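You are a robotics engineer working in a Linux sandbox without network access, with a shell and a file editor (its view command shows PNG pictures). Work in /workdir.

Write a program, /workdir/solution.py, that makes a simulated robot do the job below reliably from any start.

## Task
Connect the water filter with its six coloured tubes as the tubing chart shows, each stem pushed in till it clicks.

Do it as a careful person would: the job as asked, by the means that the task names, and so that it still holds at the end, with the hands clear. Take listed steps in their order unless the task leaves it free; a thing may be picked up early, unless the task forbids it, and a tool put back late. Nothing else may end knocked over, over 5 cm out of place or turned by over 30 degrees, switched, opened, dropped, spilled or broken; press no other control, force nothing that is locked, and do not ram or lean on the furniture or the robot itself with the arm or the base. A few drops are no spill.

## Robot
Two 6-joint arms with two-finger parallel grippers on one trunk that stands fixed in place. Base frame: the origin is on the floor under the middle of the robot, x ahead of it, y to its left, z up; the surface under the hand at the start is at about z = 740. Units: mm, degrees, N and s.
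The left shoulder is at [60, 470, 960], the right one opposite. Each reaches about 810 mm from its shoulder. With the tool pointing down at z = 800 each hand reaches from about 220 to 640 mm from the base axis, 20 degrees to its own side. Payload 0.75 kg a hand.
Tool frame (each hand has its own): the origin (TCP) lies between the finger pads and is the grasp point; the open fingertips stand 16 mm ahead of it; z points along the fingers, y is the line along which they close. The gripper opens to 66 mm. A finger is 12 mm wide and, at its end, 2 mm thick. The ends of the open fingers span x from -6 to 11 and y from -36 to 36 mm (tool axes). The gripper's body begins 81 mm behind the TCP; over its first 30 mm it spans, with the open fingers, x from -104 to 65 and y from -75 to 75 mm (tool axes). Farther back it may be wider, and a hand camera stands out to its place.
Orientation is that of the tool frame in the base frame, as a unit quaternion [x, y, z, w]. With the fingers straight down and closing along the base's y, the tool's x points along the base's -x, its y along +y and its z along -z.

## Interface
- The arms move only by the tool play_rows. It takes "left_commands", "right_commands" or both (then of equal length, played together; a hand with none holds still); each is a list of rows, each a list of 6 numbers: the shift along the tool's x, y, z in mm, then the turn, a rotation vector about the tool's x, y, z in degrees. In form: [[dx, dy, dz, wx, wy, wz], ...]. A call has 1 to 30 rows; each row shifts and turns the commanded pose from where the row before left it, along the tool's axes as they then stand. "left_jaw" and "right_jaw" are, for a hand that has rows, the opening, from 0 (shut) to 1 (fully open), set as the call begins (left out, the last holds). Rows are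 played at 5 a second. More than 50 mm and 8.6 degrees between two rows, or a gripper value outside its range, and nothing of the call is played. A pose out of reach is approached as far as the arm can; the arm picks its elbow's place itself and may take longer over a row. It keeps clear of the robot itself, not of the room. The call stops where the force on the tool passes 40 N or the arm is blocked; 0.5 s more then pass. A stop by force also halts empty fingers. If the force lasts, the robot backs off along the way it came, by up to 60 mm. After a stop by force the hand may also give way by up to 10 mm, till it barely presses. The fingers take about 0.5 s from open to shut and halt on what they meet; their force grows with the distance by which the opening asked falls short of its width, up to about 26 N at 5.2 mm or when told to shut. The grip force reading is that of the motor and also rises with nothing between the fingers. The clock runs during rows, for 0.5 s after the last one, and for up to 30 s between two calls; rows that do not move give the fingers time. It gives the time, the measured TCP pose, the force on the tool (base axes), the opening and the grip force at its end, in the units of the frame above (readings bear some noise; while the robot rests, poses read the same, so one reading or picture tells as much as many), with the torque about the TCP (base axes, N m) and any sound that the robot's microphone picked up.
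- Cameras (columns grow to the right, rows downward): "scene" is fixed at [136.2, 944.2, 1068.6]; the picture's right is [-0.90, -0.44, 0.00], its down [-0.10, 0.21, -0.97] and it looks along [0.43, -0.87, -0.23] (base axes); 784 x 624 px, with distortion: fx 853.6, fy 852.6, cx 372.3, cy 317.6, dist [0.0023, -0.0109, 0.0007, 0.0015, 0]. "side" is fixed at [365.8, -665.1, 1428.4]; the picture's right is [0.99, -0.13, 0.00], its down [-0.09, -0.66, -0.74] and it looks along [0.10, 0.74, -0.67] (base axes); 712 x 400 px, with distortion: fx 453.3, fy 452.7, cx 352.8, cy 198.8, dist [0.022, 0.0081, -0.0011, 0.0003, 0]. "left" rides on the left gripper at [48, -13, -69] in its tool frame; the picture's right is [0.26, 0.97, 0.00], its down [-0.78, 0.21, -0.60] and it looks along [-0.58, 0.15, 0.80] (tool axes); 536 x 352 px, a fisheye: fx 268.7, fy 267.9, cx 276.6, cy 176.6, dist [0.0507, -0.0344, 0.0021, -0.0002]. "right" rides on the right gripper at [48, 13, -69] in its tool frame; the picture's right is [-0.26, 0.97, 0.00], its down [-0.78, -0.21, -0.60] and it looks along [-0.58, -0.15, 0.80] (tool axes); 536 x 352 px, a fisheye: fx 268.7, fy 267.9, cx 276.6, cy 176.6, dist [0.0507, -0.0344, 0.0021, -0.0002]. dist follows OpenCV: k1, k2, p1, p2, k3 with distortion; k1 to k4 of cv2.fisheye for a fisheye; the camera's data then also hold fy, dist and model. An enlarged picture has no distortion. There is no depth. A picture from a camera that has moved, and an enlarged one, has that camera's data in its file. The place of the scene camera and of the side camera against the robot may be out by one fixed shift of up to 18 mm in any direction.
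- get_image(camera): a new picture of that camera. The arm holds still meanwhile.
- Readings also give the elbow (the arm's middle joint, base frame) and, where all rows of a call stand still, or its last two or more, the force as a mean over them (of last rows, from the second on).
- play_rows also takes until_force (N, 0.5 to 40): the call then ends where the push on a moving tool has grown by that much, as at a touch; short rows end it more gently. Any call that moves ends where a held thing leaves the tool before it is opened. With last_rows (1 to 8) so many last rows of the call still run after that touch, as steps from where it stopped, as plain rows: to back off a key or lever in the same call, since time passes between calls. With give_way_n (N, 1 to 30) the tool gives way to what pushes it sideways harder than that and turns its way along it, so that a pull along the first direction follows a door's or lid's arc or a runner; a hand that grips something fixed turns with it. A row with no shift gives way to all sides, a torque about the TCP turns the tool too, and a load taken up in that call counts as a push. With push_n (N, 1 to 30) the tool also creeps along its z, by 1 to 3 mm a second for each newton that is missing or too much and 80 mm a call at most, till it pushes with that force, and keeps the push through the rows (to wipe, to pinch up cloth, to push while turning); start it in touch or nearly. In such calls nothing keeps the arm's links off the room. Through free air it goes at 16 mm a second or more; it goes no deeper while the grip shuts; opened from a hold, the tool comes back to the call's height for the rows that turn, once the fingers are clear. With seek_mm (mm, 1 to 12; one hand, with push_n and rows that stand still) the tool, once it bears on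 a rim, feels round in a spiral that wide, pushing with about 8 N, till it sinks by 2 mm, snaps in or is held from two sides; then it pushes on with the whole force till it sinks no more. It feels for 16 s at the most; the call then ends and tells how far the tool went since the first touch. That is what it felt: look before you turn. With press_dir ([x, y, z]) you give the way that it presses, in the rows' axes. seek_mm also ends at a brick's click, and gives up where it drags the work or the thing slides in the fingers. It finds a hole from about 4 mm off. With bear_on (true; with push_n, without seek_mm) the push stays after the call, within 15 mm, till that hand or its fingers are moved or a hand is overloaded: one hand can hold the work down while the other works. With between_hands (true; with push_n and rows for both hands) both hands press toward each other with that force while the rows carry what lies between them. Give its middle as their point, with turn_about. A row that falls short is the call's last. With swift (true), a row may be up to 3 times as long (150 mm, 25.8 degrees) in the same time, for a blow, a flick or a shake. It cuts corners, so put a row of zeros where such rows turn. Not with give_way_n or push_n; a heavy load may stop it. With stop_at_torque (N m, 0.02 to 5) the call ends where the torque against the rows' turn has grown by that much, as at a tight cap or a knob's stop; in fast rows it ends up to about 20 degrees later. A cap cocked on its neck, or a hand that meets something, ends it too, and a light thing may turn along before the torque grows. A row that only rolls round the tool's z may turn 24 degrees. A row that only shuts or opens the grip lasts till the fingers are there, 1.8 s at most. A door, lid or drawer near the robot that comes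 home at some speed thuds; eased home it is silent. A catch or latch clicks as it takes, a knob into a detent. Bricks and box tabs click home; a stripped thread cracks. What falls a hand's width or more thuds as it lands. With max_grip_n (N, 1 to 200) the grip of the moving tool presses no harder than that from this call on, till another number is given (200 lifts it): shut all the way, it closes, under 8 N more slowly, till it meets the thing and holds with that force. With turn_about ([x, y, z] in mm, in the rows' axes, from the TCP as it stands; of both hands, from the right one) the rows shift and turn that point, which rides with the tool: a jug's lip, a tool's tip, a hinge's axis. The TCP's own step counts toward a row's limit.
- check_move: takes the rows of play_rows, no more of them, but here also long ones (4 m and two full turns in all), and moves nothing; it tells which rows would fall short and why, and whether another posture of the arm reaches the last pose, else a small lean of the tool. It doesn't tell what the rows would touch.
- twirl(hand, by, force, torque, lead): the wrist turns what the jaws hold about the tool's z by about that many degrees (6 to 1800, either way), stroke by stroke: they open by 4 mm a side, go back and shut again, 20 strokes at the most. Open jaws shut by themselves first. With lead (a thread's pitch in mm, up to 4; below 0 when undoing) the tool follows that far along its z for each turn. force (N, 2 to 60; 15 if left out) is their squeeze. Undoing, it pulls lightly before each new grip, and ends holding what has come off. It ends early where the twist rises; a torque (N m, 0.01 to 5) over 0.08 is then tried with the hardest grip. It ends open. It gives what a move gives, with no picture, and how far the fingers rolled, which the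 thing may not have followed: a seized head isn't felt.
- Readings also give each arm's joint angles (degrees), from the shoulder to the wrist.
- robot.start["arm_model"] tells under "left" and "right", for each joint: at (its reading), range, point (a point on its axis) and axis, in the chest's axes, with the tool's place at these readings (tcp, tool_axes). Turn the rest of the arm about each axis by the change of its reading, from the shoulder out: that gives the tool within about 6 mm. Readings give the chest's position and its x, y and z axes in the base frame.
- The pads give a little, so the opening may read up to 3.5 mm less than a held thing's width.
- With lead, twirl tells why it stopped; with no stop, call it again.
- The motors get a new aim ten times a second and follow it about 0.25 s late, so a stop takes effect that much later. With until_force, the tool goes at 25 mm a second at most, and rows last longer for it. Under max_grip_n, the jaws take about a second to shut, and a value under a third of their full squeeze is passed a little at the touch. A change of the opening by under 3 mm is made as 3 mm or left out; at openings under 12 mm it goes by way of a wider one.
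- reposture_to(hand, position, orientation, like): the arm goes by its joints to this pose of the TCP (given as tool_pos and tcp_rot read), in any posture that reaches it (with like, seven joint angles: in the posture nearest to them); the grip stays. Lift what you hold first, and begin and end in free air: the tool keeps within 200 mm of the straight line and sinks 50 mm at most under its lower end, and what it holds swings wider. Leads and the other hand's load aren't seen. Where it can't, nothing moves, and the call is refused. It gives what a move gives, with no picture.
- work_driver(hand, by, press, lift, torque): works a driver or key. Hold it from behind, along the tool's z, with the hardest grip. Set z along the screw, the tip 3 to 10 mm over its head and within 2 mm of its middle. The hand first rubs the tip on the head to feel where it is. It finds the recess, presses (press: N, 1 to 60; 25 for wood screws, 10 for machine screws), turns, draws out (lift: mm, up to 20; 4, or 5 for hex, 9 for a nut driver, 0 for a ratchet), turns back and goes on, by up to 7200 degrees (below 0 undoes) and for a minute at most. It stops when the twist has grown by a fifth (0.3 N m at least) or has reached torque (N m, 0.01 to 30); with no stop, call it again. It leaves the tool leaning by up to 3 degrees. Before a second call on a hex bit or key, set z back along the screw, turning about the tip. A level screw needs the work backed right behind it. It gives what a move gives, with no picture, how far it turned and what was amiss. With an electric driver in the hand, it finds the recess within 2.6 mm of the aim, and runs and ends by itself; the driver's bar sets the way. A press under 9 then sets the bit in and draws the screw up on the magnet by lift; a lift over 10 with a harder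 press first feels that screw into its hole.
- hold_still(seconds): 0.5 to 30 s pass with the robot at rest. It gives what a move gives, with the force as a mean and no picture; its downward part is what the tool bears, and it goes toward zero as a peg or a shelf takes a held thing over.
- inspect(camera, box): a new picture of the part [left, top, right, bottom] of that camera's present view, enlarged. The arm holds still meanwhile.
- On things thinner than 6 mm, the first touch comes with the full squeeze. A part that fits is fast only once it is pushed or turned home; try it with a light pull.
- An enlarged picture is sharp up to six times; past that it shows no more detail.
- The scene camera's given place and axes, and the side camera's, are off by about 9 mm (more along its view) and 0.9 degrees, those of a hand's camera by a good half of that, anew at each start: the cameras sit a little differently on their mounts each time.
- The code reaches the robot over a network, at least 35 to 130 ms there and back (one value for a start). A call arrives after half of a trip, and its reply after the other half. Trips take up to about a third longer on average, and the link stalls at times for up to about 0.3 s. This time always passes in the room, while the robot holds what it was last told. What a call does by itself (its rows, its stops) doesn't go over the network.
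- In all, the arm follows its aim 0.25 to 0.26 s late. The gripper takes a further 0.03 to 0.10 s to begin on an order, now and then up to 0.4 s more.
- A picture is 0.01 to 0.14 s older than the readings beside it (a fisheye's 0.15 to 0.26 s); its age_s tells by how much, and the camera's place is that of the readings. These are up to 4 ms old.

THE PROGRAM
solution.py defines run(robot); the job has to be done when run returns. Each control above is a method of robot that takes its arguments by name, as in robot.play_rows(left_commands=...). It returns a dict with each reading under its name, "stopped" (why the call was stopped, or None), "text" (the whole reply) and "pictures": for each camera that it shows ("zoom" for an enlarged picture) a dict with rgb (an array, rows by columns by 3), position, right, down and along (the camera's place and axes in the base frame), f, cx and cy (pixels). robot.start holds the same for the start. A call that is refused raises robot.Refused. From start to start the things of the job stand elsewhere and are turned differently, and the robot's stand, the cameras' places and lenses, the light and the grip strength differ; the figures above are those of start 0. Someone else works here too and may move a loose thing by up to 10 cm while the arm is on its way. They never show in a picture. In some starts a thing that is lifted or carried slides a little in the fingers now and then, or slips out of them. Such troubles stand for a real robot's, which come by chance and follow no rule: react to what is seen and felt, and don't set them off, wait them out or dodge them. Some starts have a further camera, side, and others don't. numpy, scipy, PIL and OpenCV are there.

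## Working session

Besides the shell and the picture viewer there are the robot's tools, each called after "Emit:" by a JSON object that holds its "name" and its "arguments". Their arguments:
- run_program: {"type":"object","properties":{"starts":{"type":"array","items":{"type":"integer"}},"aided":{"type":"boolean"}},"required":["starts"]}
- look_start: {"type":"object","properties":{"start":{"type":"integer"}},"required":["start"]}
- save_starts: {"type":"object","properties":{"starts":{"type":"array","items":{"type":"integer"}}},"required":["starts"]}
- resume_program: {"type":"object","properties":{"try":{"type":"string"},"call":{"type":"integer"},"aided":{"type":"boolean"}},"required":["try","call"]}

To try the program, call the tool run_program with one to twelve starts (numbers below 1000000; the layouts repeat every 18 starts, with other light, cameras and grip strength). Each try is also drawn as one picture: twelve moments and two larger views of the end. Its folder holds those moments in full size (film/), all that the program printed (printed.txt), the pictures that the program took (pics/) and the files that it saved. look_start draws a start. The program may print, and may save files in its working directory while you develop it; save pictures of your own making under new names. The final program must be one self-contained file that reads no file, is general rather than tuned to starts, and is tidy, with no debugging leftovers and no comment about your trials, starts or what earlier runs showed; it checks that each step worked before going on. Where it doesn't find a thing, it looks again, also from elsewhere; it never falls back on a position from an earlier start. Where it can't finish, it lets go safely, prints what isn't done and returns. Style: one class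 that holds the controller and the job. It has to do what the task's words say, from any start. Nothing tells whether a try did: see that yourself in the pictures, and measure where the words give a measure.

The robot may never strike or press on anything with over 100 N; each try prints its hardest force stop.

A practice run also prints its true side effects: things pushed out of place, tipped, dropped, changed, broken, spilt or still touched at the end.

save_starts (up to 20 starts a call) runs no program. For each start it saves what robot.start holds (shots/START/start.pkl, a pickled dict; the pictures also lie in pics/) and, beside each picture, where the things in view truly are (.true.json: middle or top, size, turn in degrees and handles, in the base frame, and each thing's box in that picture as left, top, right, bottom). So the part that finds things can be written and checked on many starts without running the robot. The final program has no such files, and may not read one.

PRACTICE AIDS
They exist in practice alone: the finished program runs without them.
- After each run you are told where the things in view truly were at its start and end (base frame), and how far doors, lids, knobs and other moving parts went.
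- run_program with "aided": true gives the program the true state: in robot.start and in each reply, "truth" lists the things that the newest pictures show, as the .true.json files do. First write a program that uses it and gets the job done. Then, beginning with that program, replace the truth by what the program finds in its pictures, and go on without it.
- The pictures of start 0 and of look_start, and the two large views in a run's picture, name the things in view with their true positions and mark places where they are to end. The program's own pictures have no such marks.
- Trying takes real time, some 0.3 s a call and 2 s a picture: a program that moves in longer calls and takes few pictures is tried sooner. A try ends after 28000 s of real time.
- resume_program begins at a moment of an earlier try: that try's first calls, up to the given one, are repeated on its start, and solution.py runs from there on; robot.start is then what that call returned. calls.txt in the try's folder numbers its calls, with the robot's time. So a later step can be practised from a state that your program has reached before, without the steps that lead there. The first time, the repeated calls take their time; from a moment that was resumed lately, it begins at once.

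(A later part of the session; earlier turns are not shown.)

View /workdir/v/m.png

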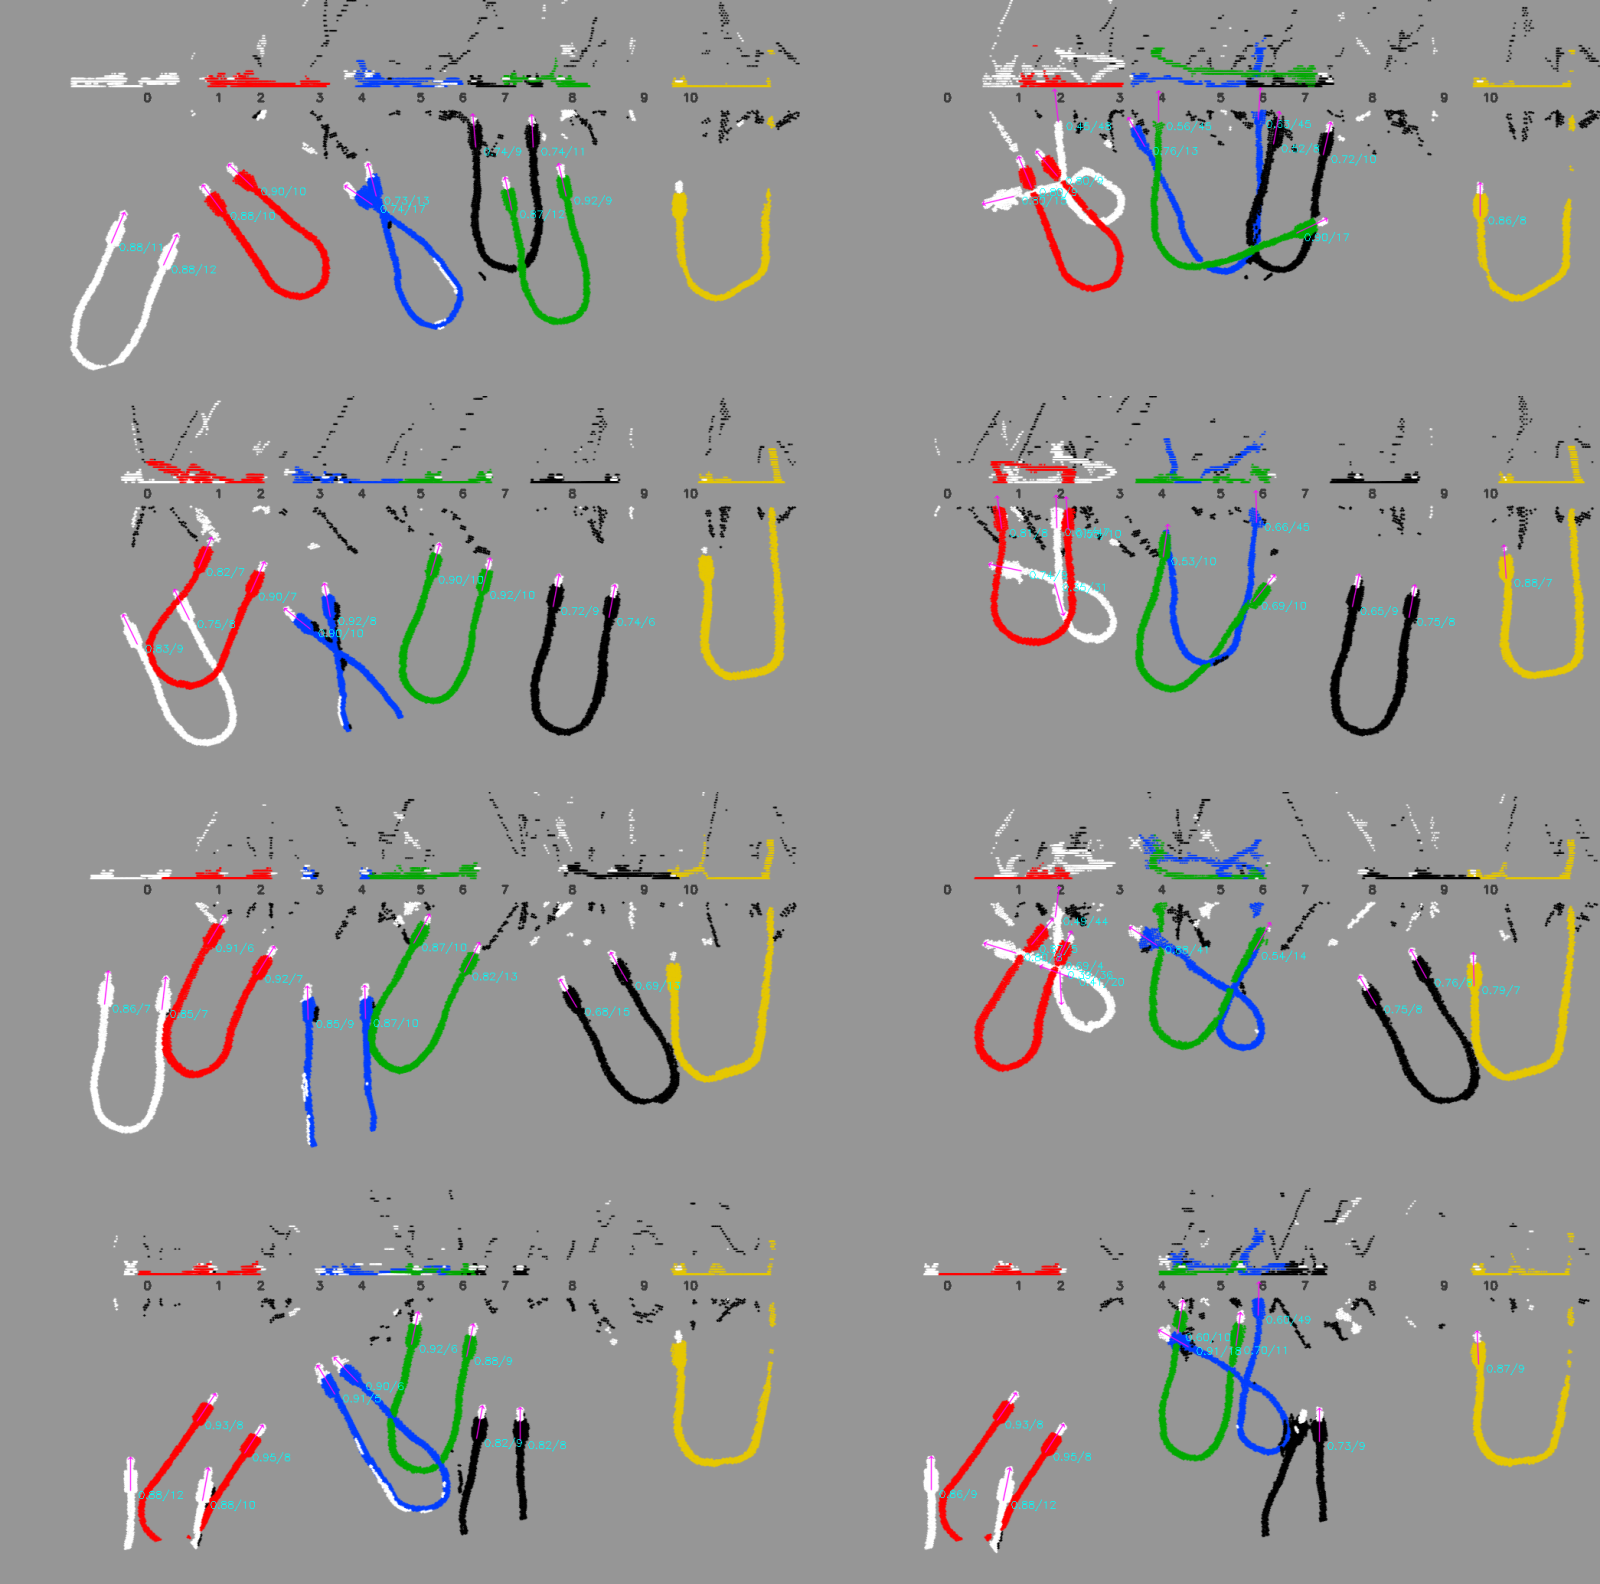

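```bash
cd /workdir; ls; wc -l src/*; cat mk.sh; cat src/1head.py src/2arm.py
```

```text
an1.py
an2.py
an3.py
an4.py
an5.py
an6.py
an7.py
brief.sh
cam.py
core.py
dev.py
e0.py
e1.py
e2.py
e3.py
e4.py
e5.py
e6.py
e7.py
e8.py
fm.sh
lib0.py
mk.sh
mont.py
off.py
pics
runs
sfm.py
sfm2.py
shots
show.py
solution.py
src
start0
t1.py
t10.py
t11.py
t12.py
t13.py
t14.py
t15.py
t16.py
t17.py
t18.py
t19.py
t2.py
t20.py
t3.py
t4.py
t5.py
t6.py
t7.py
t8.py
t9.py
v
  122 src/1head.py
  153 src/2arm.py
  175 src/3cam.py
  161 src/4plug.py
   61 src/5job.py
  168 src/6plan.py
  164 src/7act.py
    3 src/9run.py
 1007 total
#!/bin/bash
cd /workdir; cat src/[1-9]*.py > core.py; if [ $# -gt 0 ]; then cat core.py dev.py "$@" > solution.py; fi
"""Connects the water filter's six tubes to their ports, guided by the two hand cameras."""
from collections import Counter, namedtuple
from itertools import product

import cv2
import numpy as np
from scipy.optimize import least_squares
from scipy.spatial import cKDTree
from scipy.spatial.distance import cdist
from scipy.spatial.transform import Rotation

HANDS = ('left', 'right')
SIDE = {'left': 1, 'right': -1}
JOINTS = [0, 1, 3, 4, 5, 6]
FULL_OPENING = 66.0
ARM_LENGTH = 606.0
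CARRY_HEIGHT = 85.0
MOST_STEPS = 18

# Degrees by which a joint rests off its command after turning up or down, and their growth per mm of reach.
LAGS = np.array([[-0.17, -0.4, -0.05, -0.1, -0.1, -0.1], [0.17, 0.28, 0.68, 0.2, 0.15, 0.2]])
LAG_GROWTH = np.array([[0, 0.00135, 0, 0, 0, 0], [0, 0.0046, 0, 0, 0, 0]])
SAG = np.array([0, 0.0025, 0.0003, 0, 0, 0])  # degrees per mm of reach
STIFFNESS = np.array([2500, 2900, 3700, 1300, 2300, 300])  # N mm per degree

# The grip's axes are the tool's with x forward and z up toward the wrist.
FLIP = np.diag([-1.0, 1.0, -1.0, 1.0])

# The board frame: origin on the table under the supply port, x into the ports, y to the left, z up.
PORT_HEIGHT = 45.0
PORTS = np.array([[0.0, -along, PORT_HEIGHT] for along in (0, 85, 135, 205, 255, 325, 375, 425, 505, 590, 640)])
TANK = np.array([0.0, -745.0, PORT_HEIGHT])
RING_EDGES = ((8.5, 1.0), (5.5, -1.0), (4.0, 0.5))
CHART = {'yellow': (10,), 'blue': (6, 9), 'black': (7, 8), 'green': (4, 5), 'white': (2, 3), 'red': (0, 1)}
# The long blue tube goes first, as it has to cross its neighbours' places; a higher number waits longer.
PATIENCE = {'yellow': 0, 'blue': 10, 'black': 45, 'green': 45, 'white': 55, 'red': 70}
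STATIONS = np.arange(100, -750, -140)
BOARD_GUESS = np.array([520.0, 370.0, 740.0])

# A plug is given by the middle of its body and its yaw and pitch; lengths run from there toward the stem's tip.
BODY_RADIUS, BODY_END, STEM_RADIUS, STEM_END = 7.5, 12.0, 3.12, 28.0
GRIP_POINT = np.array([0.0, 0.0, 11.0])
FINGER_ROOM = 34.5  # from the stem's tip back to the fingers' middle at the blocks' top, for the stem to go home

# Offsets of the aim, sideways and upward, for successive approaches to a port, and the forces that follow.
AIMS = ((0, 0.4), (0, 0.6), (0, 1.2), (0, -0.3), (0.8, 0.6), (-0.8, 0.6), (0, 2.0), (0, -1.1))
PUSHES = (1, 2, 3, 5, 7, 9, 12, 17, 22, 27, 32)

# How far each part of a hand's calibration may be out: board shift and turn, joints, tool shift and turn.
CALIBRATION_SPREAD = np.r_[150, 200, 5, np.radians([0.3, 0.3, 4]), np.radians([1, 1, 2, 2]),
                           2, 2, 2, np.radians([0.8, 0.8, 4])]

# Lean and roll are the hand's angles about the thing held; shift is how far ahead of its middle it is gripped.
Grip = namedtuple('Grip', 'cost hand lean roll shift opening')


def turn(vector):
    return cv2.Rodrigues(np.asarray(vector, float))[0]


def turn_vector(matrix):
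    return Rotation.from_matrix(matrix[:3, :3]).as_rotvec()


def frame(rotation=np.eye(3), position=(0, 0, 0)):
    pose = np.eye(4)
    pose[:3, :3], pose[:3, 3] = rotation, position
    return pose


def carry(pose, points):
    return np.asarray(points) @ pose[:3, :3].T + pose[:3, 3]


def unit(vectors):
    return vectors / np.maximum(np.linalg.norm(vectors, axis=-1, keepdims=True), 1e-9)


def attitude(yaw=0.0, lean=0.0, roll=0.0):
    """Fingers down, leant forward, rolled about the forward line, then turned about the vertical."""
    return Rotation.from_euler('ZXY', [yaw, roll, -lean], degrees=True).as_matrix() @ FLIP[:3, :3]


def ramp(values, low, high):
    return np.clip((values - low) / (high - low), 0, 1)


def heading(yaw, pitch):
    return np.stack([np.cos(yaw) * np.cos(pitch), np.sin(yaw) * np.cos(pitch), np.sin(pitch)], -1)


def project(view, points):
    """Pixels of points given in the camera's axes."""
    return points[..., :2] / np.maximum(points[..., 2:], 1.0) * view['f'] + [view['cx'] - 0.5, view['cy'] - 0.5]


def sample(image, pixels, outside=0.0):
    flat = pixels.reshape(-1, pixels.shape[-2], 2).astype(np.float32)
    values = cv2.remap(image, flat, None, cv2.INTER_LINEAR, borderValue=(outside,) * 4)
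    return values.reshape(pixels.shape[:-1] + image.shape[2:])


def blur(image, width):
    return cv2.GaussianBlur(image, (0, 0), width)


def evolve(score, start, spread, scales, size=200, rounds=8):
    """The best parameters near start, by differential evolution on ever finer scales."""
    random = np.random.default_rng(0)
    flock = start + spread * random.normal(size=(5 * size, len(spread)))
    flock[0] = start
    for scale in scales:
        values = score(flock, scale)
        for _ in range(rounds):
            order = np.argsort(-values)[:size]
            flock, values = flock[order], values[order]
            leader, one, other = (flock[random.integers(n, size=size)] for n in (size // 5, size, size))
            trials = leader + random.uniform(0.2, 0.9, (size, 1)) * (one - other)
            flock, values = np.vstack([flock, trials]), np.r_[values, score(trials, scale)]
    return flock[values.argmax()], values.max()


class FilterPlumber:
    def __init__(self, robot):
        self.robot = robot
        self.reading = robot.start
        self.arm = {hand: self.read_arm(hand) for hand in HANDS}
        self.aim = {hand: self.read_pose(hand) for hand in HANDS}
        self.lens = {hand: robot.start['pictures'][hand] for hand in HANDS}
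        self.mount = {hand: self.read_mount(hand) for hand in HANDS}
        self.calibration = {hand: np.zeros(len(CALIBRATION_SPREAD)) for hand in HANDS}
        self.sightings = {hand: [] for hand in HANDS}
        self.rising = {hand: np.ones(6, bool) for hand in HANDS}
        self.extra_lag = {hand: np.zeros(6) for hand in HANDS}
        self.wood = {}
        self.active = None
        self.tubes = {}
        self.seated = set()
        self.setbacks = Counter()
        self.clicked = False

    # ---------------------------------------------------------------- arm model

    def read_arm(self, hand):
        model = self.robot.start['arm_model'][hand]
        chest = frame(np.array(self.reading['chest axes']).T, self.reading['chest position'])
        tool = frame(Rotation.from_matrix(np.array(model['tool_axes']).T).as_matrix(), model['tcp'])
        return dict(at=np.radians(model['at'])[JOINTS], range=np.radians(model['range'])[JOINTS],
                    point=carry(chest, model['point'])[JOINTS],
                    axis=unit(np.array(model['axis'])[JOINTS] @ chest[:3, :3].T), tool=chest @ tool)

    def read_pose(self, hand):
        return frame(Rotation.from_quat(self.reading[hand + '_tcp_rot']).as_matrix(), self.reading[hand + '_tool_pos'])

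    def read_mount(self, hand):
        lens = self.lens[hand]
        axes = Rotation.from_matrix(np.array([lens['right'], lens['down'], lens['along']]).T).as_matrix()
        return np.linalg.inv(self.read_pose(hand)) @ frame(axes, lens['position'])

    def forward(self, hand, angles):
        """The tool's pose and Jacobian at these joint angles."""
        arm, pose, axes, points = self.arm[hand], np.eye(4), [], []
        for axis, point, change in zip(arm['axis'], arm['point'], angles - arm['at']):
            axes.append(pose[:3, :3] @ axis)
            points.append(carry(pose, point))
            rotation = turn(axis * change)
            pose = pose @ frame(rotation, point - rotation @ point)
        pose = pose @ arm['tool']
        return pose, np.vstack([np.cross(axes, pose[:3, 3] - np.array(points)).T, np.array(axes).T])

    def inverse(self, hand, goal):
        """Joint angles for a pose, elbow up and wrist unflipped, or None where it is out of reach."""
        offset = goal[:3, 3] - 200 * goal[:3, 2] - self.arm[hand]['point'][0]
        bearing = np.arctan2(offset[1], offset[0])
        angles = np.array([bearing, 0.6, 1.3, 0.0, 1.0, bearing])
        for _ in range(40):
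            pose, jacobian = self.forward(hand, angles)
            miss = np.r_[goal[:3, 3] - pose[:3, 3], turn_vector(goal[:3, :3] @ pose[:3, :3].T)]
            change = np.linalg.lstsq(jacobian, miss, rcond=None)[0]
            angles = angles + change * min(1.0, 0.4 / (abs(change).max() + 1e-12))
            angles[[2, 4]] = np.maximum(angles[[2, 4]], 0.05)
            if abs(change).max() < 1e-6:
                low, high = self.arm[hand]['range'].T
                return angles if ((angles > low) & (angles < high)).all() else None
        return None

    # ---------------------------------------------------------------- motion

    def play(self, hand, goal, opening=None, step=30.0, least=2, rest=1, **options):
        """Moves the commanded pose straight to goal. False if the robot stopped on the way."""
        if opening is not None:
            options[hand + '_jaw'] = float(opening / FULL_OPENING)
        start = pose = self.aim[hand]
        shift, twist = goal[:3, 3] - start[:3, 3], turn_vector(start[:3, :3].T @ goal[:3, :3])
        count = int(np.ceil(max(least, np.linalg.norm(shift) / step, np.degrees(np.linalg.norm(twist)) / 6)))
        rows = []
        for part in np.arange(1, count + 1) / count:
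            row = np.linalg.inv(pose) @ frame(start[:3, :3] @ turn(twist * part), start[:3, 3] + shift * part)
            rows.append([*row[:3, 3].round(1), *np.degrees(turn_vector(row)).round(2)])  # as finely as the robot takes them
            pose = pose @ frame(turn(np.radians(rows[-1][3:])), rows[-1][:3])
        rows += [[0.0] * 6] * rest
        for first in range(0, len(rows), 30):
            commands = {hand + '_commands': np.array(rows[first:first + 30]).tolist()}
            self.reading = self.robot.play_rows(**commands, **options)
            self.clicked |= any(word in self.reading['text'] for word in ('snap', 'click'))
            if self.reading['stopped']:
                self.aim[hand] = self.holding_aim(hand)
                return False
        self.aim[hand] = pose
        return True

    def repose(self, hand, goal):
        """Goes to a pose by the joints, which also makes the commanded pose known again after a stop."""
        angles = self.inverse(hand, goal)
        options = {} if angles is None else {'like': np.insert(np.degrees(angles), 2, 0).tolist()}
        self.reading = self.robot.reposture_to(hand=hand, position=goal[:3, 3].tolist(),
                                               orientation=Rotation.from_matrix(goal[:3, :3]).as_quat().tolist(), **options)
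        self.aim[hand], self.extra_lag[hand] = goal, np.zeros(6)

    def where(self, hand):
        """The tool's pose in the board frame."""
        angles = np.radians(self.reading[hand + '_joint angles'])[JOINTS]
        return self.true_pose(hand, self.read_pose(hand), self.forward(hand, angles)[1])

    def angles_for(self, hand, goal):
        """The joint readings that put the tool at this pose in the board frame, or None."""
        read, jacobian = np.eye(4), np.zeros((6, 6))
        for _ in range(3):
            read = read @ np.linalg.inv(self.true_pose(hand, read, jacobian)) @ goal
            read = read @ np.linalg.inv(self.true_pose(hand, read, jacobian)) @ goal
            angles = self.inverse(hand, read)
            if angles is None:
                return None
            jacobian = self.forward(hand, angles)[1]
        return angles

    def go(self, hand, goal, push=None, **options):
        """Moves the tool to a pose in the board frame, allowing for the joints' lag and for a push at the grip."""
        angles = self.angles_for(hand, goal)
        if angles is None:
            return False
        before = self.inverse(hand, self.read_pose(hand))
        if push is None and before is not None:
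            self.rising[hand] = np.where(abs(angles - before) > np.radians(0.25), angles > before, self.rising[hand])
        pose, jacobian = self.forward(hand, angles)
        lag = np.where(self.rising[hand], *(LAGS + LAG_GROWTH * abs(jacobian[2, 1]))) + self.extra_lag[hand]
        if push is not None:
            lag -= np.r_[push, np.cross(pose[:3, :3] @ GRIP_POINT, push)] @ jacobian / STIFFNESS
        finished = self.play(hand, self.forward(hand, angles - np.radians(lag))[0], **options)
        after = self.inverse(hand, self.read_pose(hand))
        if finished and push is None and after is not None:
            self.extra_lag[hand] = np.clip(self.extra_lag[hand] + 0.45 * np.degrees(after - angles), -1.5, 1.5)
        return finished

    def holding_aim(self, hand):
        """The command under which the hand stays where it is, neither pushing nor pulling."""
        angles = np.radians(self.reading[hand + '_joint angles'])[JOINTS]
        pose, jacobian = self.forward(hand, angles)
        lifted = self.forward(hand, angles - np.radians(SAG * abs(jacobian[2, 1])))[0]
        return self.read_pose(hand) @ np.linalg.inv(pose) @ lifted

    def grip(self, hand, force=200):
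        """Shuts the fingers; gives the width of what they hold."""
        self.play(hand, self.aim[hand], 0, rest=5, max_grip_n=force)
        return self.reading[hand + '_gripper_width']

    def park(self, hand):
        self.repose(hand, frame(attitude(), (300, SIDE[hand] * 430, 1020)))

    def use(self, hand):
        """Gets the other hand out of the way."""
        if self.active not in (None, hand):
            self.park(self.active)
        self.active = hand
```

```bash
cd /workdir; cat src/3cam.py
```

```text
    # ---------------------------------------------------------------- cameras

    def look(self, hand, point, size, shade=0.45):
        """An enlarged picture, size pixels of the camera's view wide, around a point given in the tool's axes."""
        lens, ray = self.lens[hand], unit(carry(np.linalg.inv(self.mount[hand]), point))
        middle = np.array([lens['cx'], lens['cy']]) + lens['f'] * np.arccos(ray[2]) * unit(ray[:2])
        corner = np.clip(middle - size / 2, 0, np.array(lens['rgb'].shape[1::-1]) - size).astype(int).tolist()
        view = dict(self.robot.inspect(camera=hand, box=corner + [edge + size for edge in corner])['pictures']['zoom'])
        view.update(hand=hand, shade=shade, read=self.read_pose(hand), opening=self.reading[hand + '_gripper_width'],
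                    jacobian=self.forward(hand, np.radians(self.reading[hand + '_joint angles'])[JOINTS])[1])
        view['log'] = np.log(view['rgb'].astype(np.float32) + 8)
        view['light'] = view['log'].mean(2)
        view['open'] = self.beside_fingers(view)
        return view

    def true_pose(self, hand, read, jacobian, calibration=None):
        """Where in the board frame the tool is when it reads so."""
        board_shift, board_turn, joints, tool_shift, tool_turn = np.split(
            self.calibration[hand] if calibration is None else calibration, [3, 6, 10, 13])
        twist = jacobian[..., 1:5] @ joints
        bent = Rotation.from_rotvec(twist[..., 3:]).as_matrix() @ read[..., :3, :3]
        pose = read.copy()
        pose[..., :3, :3] = turn(board_turn) @ bent @ turn(tool_turn)
        pose[..., :3, 3] = (read[..., :3, 3] + twist[..., :3] + bent @ tool_shift
                            - BOARD_GUESS - board_shift) @ turn(board_turn).T
        return pose

    def camera(self, view):
        return self.true_pose(view['hand'], view['read'], view['jacobian']) @ self.mount[view['hand']]

    def pixels(self, view, points):
        return project(view, carry(np.linalg.inv(self.camera(view)), points))

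    @staticmethod
    def finger_outline(side, opening, length):
        """Corners of a finger's outline as the hand's camera sees it, back to this length from its tip."""
        corners = np.array([[5 + 0.2 * length, 2 + 0.45 * length, 16 - length], [5, 2, 16], [5, 0, 16],
                            [-5, 0, 16], [-5 - 0.35 * length, 0.1 * length, 16 - length]])
        return (corners + [0, opening / 2, 0]) * [1, side, 1]

    def beside_fingers(self, view):
        """1 where the picture shows the room and 0 where it shows the hand's own fingers."""
        mask = np.ones(view['light'].shape, np.float32)
        for side in (1, -1):
            root = np.array([[-40, 10, -60], [-20, 60, -60], [20, 60, -20]]) + [0, view['opening'] / 2, 0]
            outline = np.vstack([self.finger_outline(side, view['opening'], 40), root * [1, side, 1]])
            corners = project(view, carry(np.linalg.inv(self.mount[view['hand']]), outline))
            cv2.fillPoly(mask, [np.clip(corners, -9000, 9000).astype(np.int32)], 0)
        return cv2.erode(mask, np.ones((9, 9)))

    def find_fingers(self, hand, views):
        """Corrects the camera's place on the hand from where it sees the fingertips."""
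        mount = self.mount[hand]

        def score(shifts, scale):
            total = 0.0
            for view in views:
                light = blur(view['light'], scale / 2)
                for side in (1, -1):
                    corners = self.finger_outline(side, view['opening'], 15)
                    edges = np.array([np.linspace(a, b, 8)[1:-1] for a, b in zip(corners, corners[1:])])
                    seen = project(view, (edges - mount[:3, 3] - shifts[:, None, None]) @ mount[:3, :3])
                    along = unit(seen[:, :, -1:] - seen[:, :, :1])
                    outward = side * scale * np.stack([-along[..., 1], along[..., 0]], -1)
                    contrast = sample(light, seen + outward) - sample(light, seen - outward)
                    total = total + np.tanh(contrast).mean(2) @ [0.3, 0.05, 0.35, 0.3]
            return total / (2 * len(views))

        shift, quality = evolve(score, np.zeros(3), np.full(3, 5.0), (12, 5, 1.5))
        if quality > 0.3:
            mount[:3, 3] += shift
        return quality

    # ---------------------------------------------------------------- ports

    def find_rings(self, view, centre, reach, pitch, scale=1.0):
        """Ring-like spots on the plane of the ports near centre, as (support from 0 to 1, point), best first."""
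        margin = int(np.ceil(10 * scale / pitch))
        across, up = (np.arange(-n, n + 1) * pitch for n in (np.array(reach) / pitch).astype(int) + margin)
        grid = centre + np.stack(np.broadcast_arrays(0.0, across[None], up[:, None]), -1)
        patch = blur(sample(view['light'], self.pixels(view, grid), np.nan), 0.8)
        slope_up, slope_across = np.nan_to_num(np.gradient(patch, pitch))
        strength = np.hypot(slope_up, slope_across) + 0.05
        offsets = np.arange(-margin, margin + 1) * pitch
        radius = np.hypot(offsets[None], offsets[:, None]) + 1e-6
        weight = sum(sign * np.exp(-0.5 * ((radius - edge * scale) / (0.6 * pitch)) ** 2) for edge, sign in RING_EDGES)
        weight = weight / abs(weight).sum() / radius
        support = (cv2.filter2D(slope_across / strength, -1, weight * offsets[None])
                   + cv2.filter2D(slope_up / strength, -1, weight * offsets[:, None]))
        peaks = (support == cv2.dilate(support, np.ones((margin, margin)))) & (support > 0.15)
        rings = []
        for row, column in np.argwhere(peaks[margin:-margin, margin:-margin]) + margin:
            lines = support[row, column - 1:column + 2], support[row - 1:row + 2, column]
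            finer = [0.5 * (a - c) / (a - 2 * b + c - 1e-9) for a, b, c in lines]
            rings.append((support[row, column], grid[row, column] + np.r_[0, finer] * pitch))
        return sorted(rings, key=lambda ring: -ring[0])

    def note_port(self, view, port, point):
        camera = self.camera(view)
        ray = unit((point - camera[:3, 3]) @ camera[:3, :3])
        self.sightings[view['hand']].append((view['read'], view['jacobian'], PORTS[port], ray))

    def calibrate(self, hand):
        """Fits the hand's calibration to all its sightings of ports; gives each sighting's miss in mm."""
        reads, jacobians, ports, rays = map(np.array, zip(*self.sightings[hand]))

        def misses(scaled):
            cameras = self.true_pose(hand, reads, jacobians, scaled * CALIBRATION_SPREAD) @ self.mount[hand]
            local = np.einsum('nij,ni->nj', cameras[:, :3, :3], ports - cameras[:, :3, 3])
            return np.cross(local, rays), np.linalg.norm(local, axis=1, keepdims=True)

        def residuals(scaled):
            miss, distance = misses(scaled)
            miss = miss / (0.15 + 0.001 * distance)
            return np.r_[(miss / (1 + (miss ** 2).sum(1, keepdims=True) / 9) ** 0.25).ravel(), scaled]

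        scaled = least_squares(residuals, self.calibration[hand] / CALIBRATION_SPREAD).x
        self.calibration[hand] = scaled * CALIBRATION_SPREAD
        return np.linalg.norm(misses(scaled)[0], axis=1)

    @staticmethod
    def match_ports(points):
        """The largest set of these points that is spaced like the row of ports, as {port: point}."""
        best, along = {}, PORTS[:, 1]
        for first in points:
            for second in points[abs(first[1] - points[:, 1] - 80) < 52]:
                for port in range(len(PORTS) - 1):
                    stretch = (first[1] - second[1]) / (along[port] - along[port + 1])
                    if not 0.6 < stretch < 1.6 or abs(first[2] - second[2]) > 0.2 * (first[1] - second[1]):
                        continue
                    match = {port: first, port + 1: second}
                    for other in sorted(set(range(len(PORTS))) - set(match), key=lambda k: abs(k - port - 0.5)):
                        near = sorted(match, key=lambda k: abs(k - other))[:3]
                        line = np.polyfit(along[near], [match[k] for k in near], 1)
                        distance = np.linalg.norm(points - line[0] * along[other] - line[1], axis=1)
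                        if distance.min() < 2 + 0.07 * abs(along[other] - along[near[0]]):
                            match[other] = points[distance.argmin()]
                    best = max(best, match, key=len)
        return best

    def find_board(self, views):
        """Gives the hand its first calibration from pictures of the row of ports, all taken from one place."""
        view = views[0]
        centre = np.array([0.0, self.camera(view)[1, 3], PORT_HEIGHT])
        rings = sorted((ring for part in views for scale in (0.75, 0.87, 1.0, 1.15, 1.32)
                        for ring in self.find_rings(part, centre, (520, 100), 0.7, scale)[:12]), key=lambda r: -r[0])
        points = []
        for support, point in rings:
            if support > 0.4 and all(np.linalg.norm(point - other) > 8 for other in points):
                points.append(point)
        match = self.match_ports(np.array(points[:25]).reshape(-1, 3))
        if len(match) >= 7:
            for port, point in match.items():
                self.note_port(view, port, point)
            if np.median(self.calibrate(view['hand'])) < 1.0:
                return True
        self.sightings[view['hand']].clear()
        self.calibration[view['hand']][:] = 0
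        return False

    def sight_ports(self, view, reach, ports=range(len(PORTS))):
        """Refines the hand's calibration with the open ports that this picture shows."""
        camera, count = self.camera(view), 0
        for port in ports:
            ray = PORTS[port] - camera[:3, 3]
            distance = np.linalg.norm(ray)
            if ray[0] > 0.35 * distance and distance < 1.4 * view['f']:
                rings = self.find_rings(view, PORTS[port], (reach, reach), np.clip(distance / view['f'], 0.25, 0.5))
                if rings and rings[0][0] > 0.5:
                    self.note_port(view, port, rings[0][1])
                    count += 1
        if count:
            self.calibrate(view['hand'])
        return count
```

```bash
cd /workdir; cat src/4plug.py src/5job.py
```

```text
    # ---------------------------------------------------------------- plugs

    def learn_wood(self, views):
        """Takes the table's colour as the measure for a camera's brightness and colour cast."""
        x, y = np.meshgrid(np.arange(-250, -30, 3), np.arange(-700, 100, 3))
        colours = []
        for view in views:
            pixels = self.pixels(view, np.stack([x, y, 0 * x], -1))
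            colours.append(sample(view['log'], pixels)[sample(view['open'], pixels) > 0.99])
        self.wood[views[0]['hand']] = np.median(np.vstack(colours), axis=0)

    def colours(self, view):
        """For each pixel, how much it looks like each tube."""
        if 'colours' not in view:
            red, green, blue = np.moveaxis(blur(view['log'], 0.8) - self.wood[view['hand']], -1, 0)
            light, warm, cool = (red + green + blue) / 3 + view['shade'], red - green + 0.22, blue - green - 0.42
            plain = ramp(warm, -0.3, -0.15) * ramp(warm, 0.45, 0.25) * ramp(cool, 0.4, 0.25)
            view['colours'] = dict(
                red=ramp(warm, 0.45, 0.7) * ramp(cool, -0.8, -0.6),
                green=ramp(warm, -0.03, -0.25) * ramp(cool, -0.05, -0.25),
                blue=ramp(cool, 0.15, 0.35),
                yellow=ramp(cool, -0.72, -0.98) * ramp(warm, -0.1, 0.05) * ramp(warm, 0.7, 0.55),
                black=ramp(light, -0.2, -0.55) * plain * ramp(cool, -0.43 - 0.15 * view['shade'], -0.28) * ramp(cool, 0.26, 0.14),
                white=ramp(cool, -0.34, -0.2) * ramp(light, -0.25, 0.0) * plain)
        return view['colours']

    @staticmethod
    def without_blocks(view, pale):
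        """Takes from a mask of pale things those that are too broad for the white tube."""
        broad = cv2.morphologyEx(np.maximum(pale, 1 - view['open']), cv2.MORPH_CLOSE, np.ones((5, 5)))
        broad = cv2.morphologyEx(broad, cv2.MORPH_OPEN, cv2.getStructuringElement(cv2.MORPH_ELLIPSE, (29, 29)))
        return pale * (1 - cv2.dilate(broad, np.ones((5, 5))))

    def trace_tube(self, views, colour):
        """Points in space on a tube and its plugs: each pixel of its colour, at the height on which the views agree."""
        heights = np.arange(3.0, 110, 3)
        masks = [self.colours(view)[colour] * view['open'] for view in views]
        if colour == 'white':
            masks = [self.without_blocks(view, mask) for view, mask in zip(views, masks)]
        layers = [np.dstack([blur(mask, 2), view['open']]) for view, mask in zip(views, masks)]
        cloud = [np.zeros((0, 3))]
        for view, mask in zip(views, masks):
            camera = self.camera(view)
            pixels = 2 * np.argwhere(mask[::2, ::2] > 0.5)[:, ::-1] - [view['cx'] - 0.5, view['cy'] - 0.5]
            rays = np.c_[pixels / view['f'], np.ones(len(pixels))] @ camera[:3, :3].T
            points = camera[:3, 3] + rays[:, None] * ((heights - camera[2, 3]) / rays[:, 2:])[..., None]
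            points = points[(points[:, -1, 0] < 0) & (points[:, 0, 0] > -400)][:6000]
            if not len(points):
                continue
            votes = sum(sample(layer, self.pixels(other, points))
                        for other, layer in zip(views, layers) if other is not view) + np.zeros(points.shape[:2] + (2,))
            near = np.exp(-cdist(points[:, 0], points[:, 0], 'sqeuclidean') / 60)
            agreed, seen = near @ np.moveaxis(votes, -1, 0) / near.sum(1, keepdims=True)
            agreement = (agreed + 0.06) / (seen + 0.2) - 0.0015 * heights
            points = points[np.arange(len(points)), agreement.argmax(1)]
            cloud.append(points[(agreement.max(1) > 0.25) & (near.sum(1) > 8) & (points[:, 0] < -11)])
        cloud = np.vstack(cloud)
        return cloud[np.unique((cloud / [1.5, 1.5, 6]).round(), axis=0, return_index=True)[1]]

    @staticmethod
    def spot_plugs(cloud, colour):
        """The parts of a tube's cloud that are shaped like a plug, as (likeness, rough pose), best first."""
        squash = np.array([1, 1, 0.15])
        tree = cKDTree(cloud * squash)

        def filled(centres, offsets):
            places = centres.reshape((-1,) + (1,) * (offsets.ndim - 1) + (3,)) + offsets
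            return (tree.query(places * squash, distance_upper_bound=2.2)[0] < 2.2).mean(-1)

        yaws = np.radians(np.arange(-180, 180, 10))
        ahead, aside = heading(yaws, 0 * yaws), heading(yaws + np.pi / 2, 0 * yaws)
        centres = cloud[filled(cloud, 6.5 * ahead[::3]) > 0.6]
        centres = centres[np.unique((centres / [2.5, 2.5, 12]).round(), axis=0, return_index=True)[1]]

        def zone(lengths, widths):
            return filled(centres, np.stack([a * ahead + b * aside for a in lengths for b in widths], 1))

        match = (zone((-9, -3, 3, 9), (-7, 7)) + 0.3 * zone((-20, -28, -36), (0,)) - 0.5 * zone((-6, 6), (-13, 13))
                 - 0.4 * zone((-20, 19), (-7.5, 7.5)) - 0.3 * zone((35, 40) if colour == 'white' else (19, 26), (0,)))
        plugs = []
        for index in np.argsort(-match, axis=None)[:(match > 0.6).sum()]:
            centre, yaw = centres[index // len(yaws)], yaws[index % len(yaws)]
            if all(np.linalg.norm(centre - plug[:3]) > 12 or np.cos(yaw - plug[3]) < -0.5 for _, plug in plugs):
                plugs.append((match.flat[index], np.r_[centre[:2], max(centre[2], BODY_RADIUS), yaw, 0]))
        return plugs[:6]

    def leads_into(self, colour, port):
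        """Whether the last survey shows this tube running up to the port."""
        return (abs(self.tubes[colour] - PORTS[port] - [-45, 0, -2]) < [15, 9, 14]).all(1).sum() > 30

    def find_plugs(self, views, colour):
        """The plugs of a tube that these views show, as (belief, pose), best first."""
        roughs = self.spot_plugs(self.tubes[colour], colour)
        roughs += [(1.0, np.r_[PORTS[port] - [17, 0, 0], 0, 0]) for port in CHART[colour] if self.leads_into(colour, port)]
        found = []
        for likeness, rough in roughs:
            ends = rough[:3] + np.outer([-BODY_END, 0, BODY_END], heading(*rough[3:]))
            showing = [view for view in views if sample(view['open'], self.pixels(view, ends)).min() > 0.5]
            showing = sorted(showing, key=lambda view: abs(self.camera(view)[1, 3] - rough[1]))[:3]
            if showing:
                spread = np.array([2.5, 2, 3 if len(showing) > 1 else 0.5, 0.15, 0.06 if rough[2] < 13 else 0.2])
                plug, fit = self.fit_plug(showing, [self.camera(view) for view in showing], colour, rough, spread)
                found.append((fit + 0.4 * (likeness - 1), plug))
        found.sort(key=lambda entry: -entry[0])
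        return [(belief, plug) for k, (belief, plug) in enumerate(found)
                if belief > 0.3 and all(np.linalg.norm(plug[:3] - other[:3]) > 13 for _, other in found[:k])]

    @staticmethod
    def plug_outline(plugs, eye, grown):
        """Points on the outlines of plugs seen from eye, grown by some mm: body sides and ends, stem sides and tip."""
        middle, axis = plugs[:, None, :3], heading(plugs[:, 3], plugs[:, 4])[:, None]
        sight = unit(middle + BODY_END * axis - eye)
        aside = unit(np.cross(axis, sight))
        slant = (axis * sight).sum(-1, keepdims=True)
        steep = np.sqrt(np.maximum(1 - slant ** 2, 0.05))
        upward = np.sign(slant) * np.cross(axis, aside)

        def sides(first, last, radius):
            steps = first + (last - first) * np.linspace(0, 1, 8)[:, None]
            return np.concatenate([middle + steps * axis + side * (radius + grown) * aside for side in (1, -1)], 1)

        def end(at, radius, degrees):
            angles = np.radians(degrees)[:, None]
            rim = np.sin(angles) * (radius + grown) * aside + np.sign(at) * np.cos(angles) * radius * upward
            return middle + (at + np.sign(at) * grown * np.cos(angles) / steep) * axis + rim

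        hidden = np.clip(BODY_END + 7 * np.maximum(slant, 0) / steep + 1, 0, STEM_END - 2)
        return (sides(-BODY_END + 2, BODY_END - 2, BODY_RADIUS),
                end(-BODY_END + 0.9, BODY_RADIUS - 0.2, [-75, -65, -55, -45, 45, 55, 65, 75]),
                end(BODY_END - 0.3, BODY_RADIUS - 0.25, np.linspace(-70, 70, 12)),
                sides(hidden, STEM_END - 1, STEM_RADIUS),
                end(STEM_END - 0.8, STEM_RADIUS, np.linspace(-70, 70, 10)))

    def fit_plug(self, views, cameras, colour, start, spread, held=False):
        """The plug's pose that best explains the pictures, and how well it does so, from 0 to 1."""
        def score(plugs, scale):
            total = 0.0
            for view, camera in zip(views, cameras):
                eye, colours = camera[:3, 3], self.colours(view)
                zoom = view['f'] / np.linalg.norm(start[:3] - eye)
                scale = max(scale, 1.3 / zoom)
                if ('layers', colour, scale) not in view:
                    seen = 1.0 if held else view['open']
                    layers = np.dstack([colours[colour] * seen, colours['white'] * seen]), view['log']
                    view['layers', colour, scale] = [blur(layer, 0.5 * scale * zoom) for layer in layers]
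                kinds, log = view['layers', colour, scale]
                parts = [self.plug_outline(plugs, eye, grown) for grown in (-scale, scale)]
                inner, outer = (project(view, (np.concatenate(part, 1) - eye) @ camera[:3, :3]) for part in parts)
                within, without = sample(kinds, inner), sample(kinds, outer)
                step = sample(log, inner) - sample(log, outer)
                step = abs(step.mean(-1)) + 2 * abs(step[..., 2] - step[..., 0])
                edge = step / (step + 0.25)
                body = within[..., 0] * (edge + 1 - without[..., 0]) / 2
                stem = within[..., 1] * edge * (1 if colour == 'white' else 1 - without[..., 0])
                bounds = np.cumsum([0] + [part.shape[1] for part in parts[0]])
                for k, weight in enumerate((0.25, 0.15, 0.2, 0.2, 0.2)):
                    total = total + weight * (body if k < 3 else stem)[:, bounds[k]:bounds[k + 1]].mean(1)
            return total / len(views) - 0.004 * (((plugs - start) / spread) ** 2).sum(1)

        return evolve(score, start, spread, (1.6, 0.7, 0.2), size=100)

    # ---------------------------------------------------------------- getting to know the scene

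    def easy_pose(self, hand, point, ahead, yaw, lean, rolls=range(0, 50, 5), elbow=55):
        """The pose with point this far ahead of the tool, rolled no more than it takes to keep the elbow bent."""
        for roll in rolls:
            rotation = attitude(yaw, lean, -SIDE[hand] * roll)
            pose = frame(rotation, point - rotation @ ahead)
            angles = self.angles_for(hand, pose)
            if angles is not None and np.degrees(angles[2]) >= elbow:
                return pose
        return None

    def get_bearings(self, hand):
        """Calibrates a hand's camera against its fingers and against the row of ports."""
        side = SIDE[hand]
        self.use(hand)
        for x, y in ((300, 330), (280, 200), (330, 450)):
            views = []
            for opening in (30, FULL_OPENING):
                self.play(hand, frame(attitude(), (x - opening, side * y, 940)), opening, least=4)
                views.append(self.look(hand, (0, 0, 12), 160 + 2 * opening))
            if self.find_fingers(hand, views) > 0.3:
                break
        else:
            return False
        for x, y, z in ((330, 100, 920), (360, 180, 900), (300, 30, 950), (330, 260, 920)):
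            self.play(hand, frame(attitude(0, 42), (x, side * y, z)))
            if self.find_board([self.look(hand, (-20, aside, 200), 230) for aside in (-190, 0, 190)]):
                break
        else:
            return False
        own = [port for port in range(len(PORTS)) if side * (PORTS[port, 1] + BOARD_GUESS[1] + self.calibration[hand][1]) > -60]
        near, far = own[::side][0], own[::side][-1]
        for port, ahead, yaw, lean in ((far, 150, 20, 30), (far, 80, 0, 20), (own[len(own) // 2], 110, -25, 10),
                                       (own[len(own) // 2], 160, 15, 40), (near, 150, -30, 20), (near, 80, 0, 15)):
            point = np.array([-0.45 * ahead, 0, ahead])
            pose = self.easy_pose(hand, PORTS[port], point, -side * yaw, lean)
            if pose is not None and self.go(hand, pose):
                self.sight_ports(self.look(hand, point, 260), 14)
        return True

    def base_origin(self, hand):
        """Where the origin of the base frame lies in the board frame."""
        return -(BOARD_GUESS + self.calibration[hand][:3]) @ turn(self.calibration[hand][3:6]).T

    def survey(self, rows):
        """Pictures the table from above at these distances from the board, and traces the tubes in the pictures."""
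        views, ahead = [], np.array([-68, 0, 366])
        for hand in HANDS[::-1] if self.active == 'right' else HANDS:
            for y, x in product(STATIONS[::-SIDE[hand]], rows):
                if (y > self.base_origin('left')[1]) != (hand == 'left'):
                    continue
                pose = self.easy_pose(hand, np.array([max(x, self.base_origin(hand)[0] + 350), y, 0]), ahead, 0, 5, elbow=45)
                self.use(hand)
                if pose is not None and self.go(hand, pose, opening=FULL_OPENING):
                    views.append(self.look(hand, ahead, 265, shade=0.0))
            if hand not in self.wood:
                self.learn_wood([view for view in views if view['hand'] == hand])
        self.tubes = {colour: self.trace_tube(views, colour) for colour in CHART}
        return views
```

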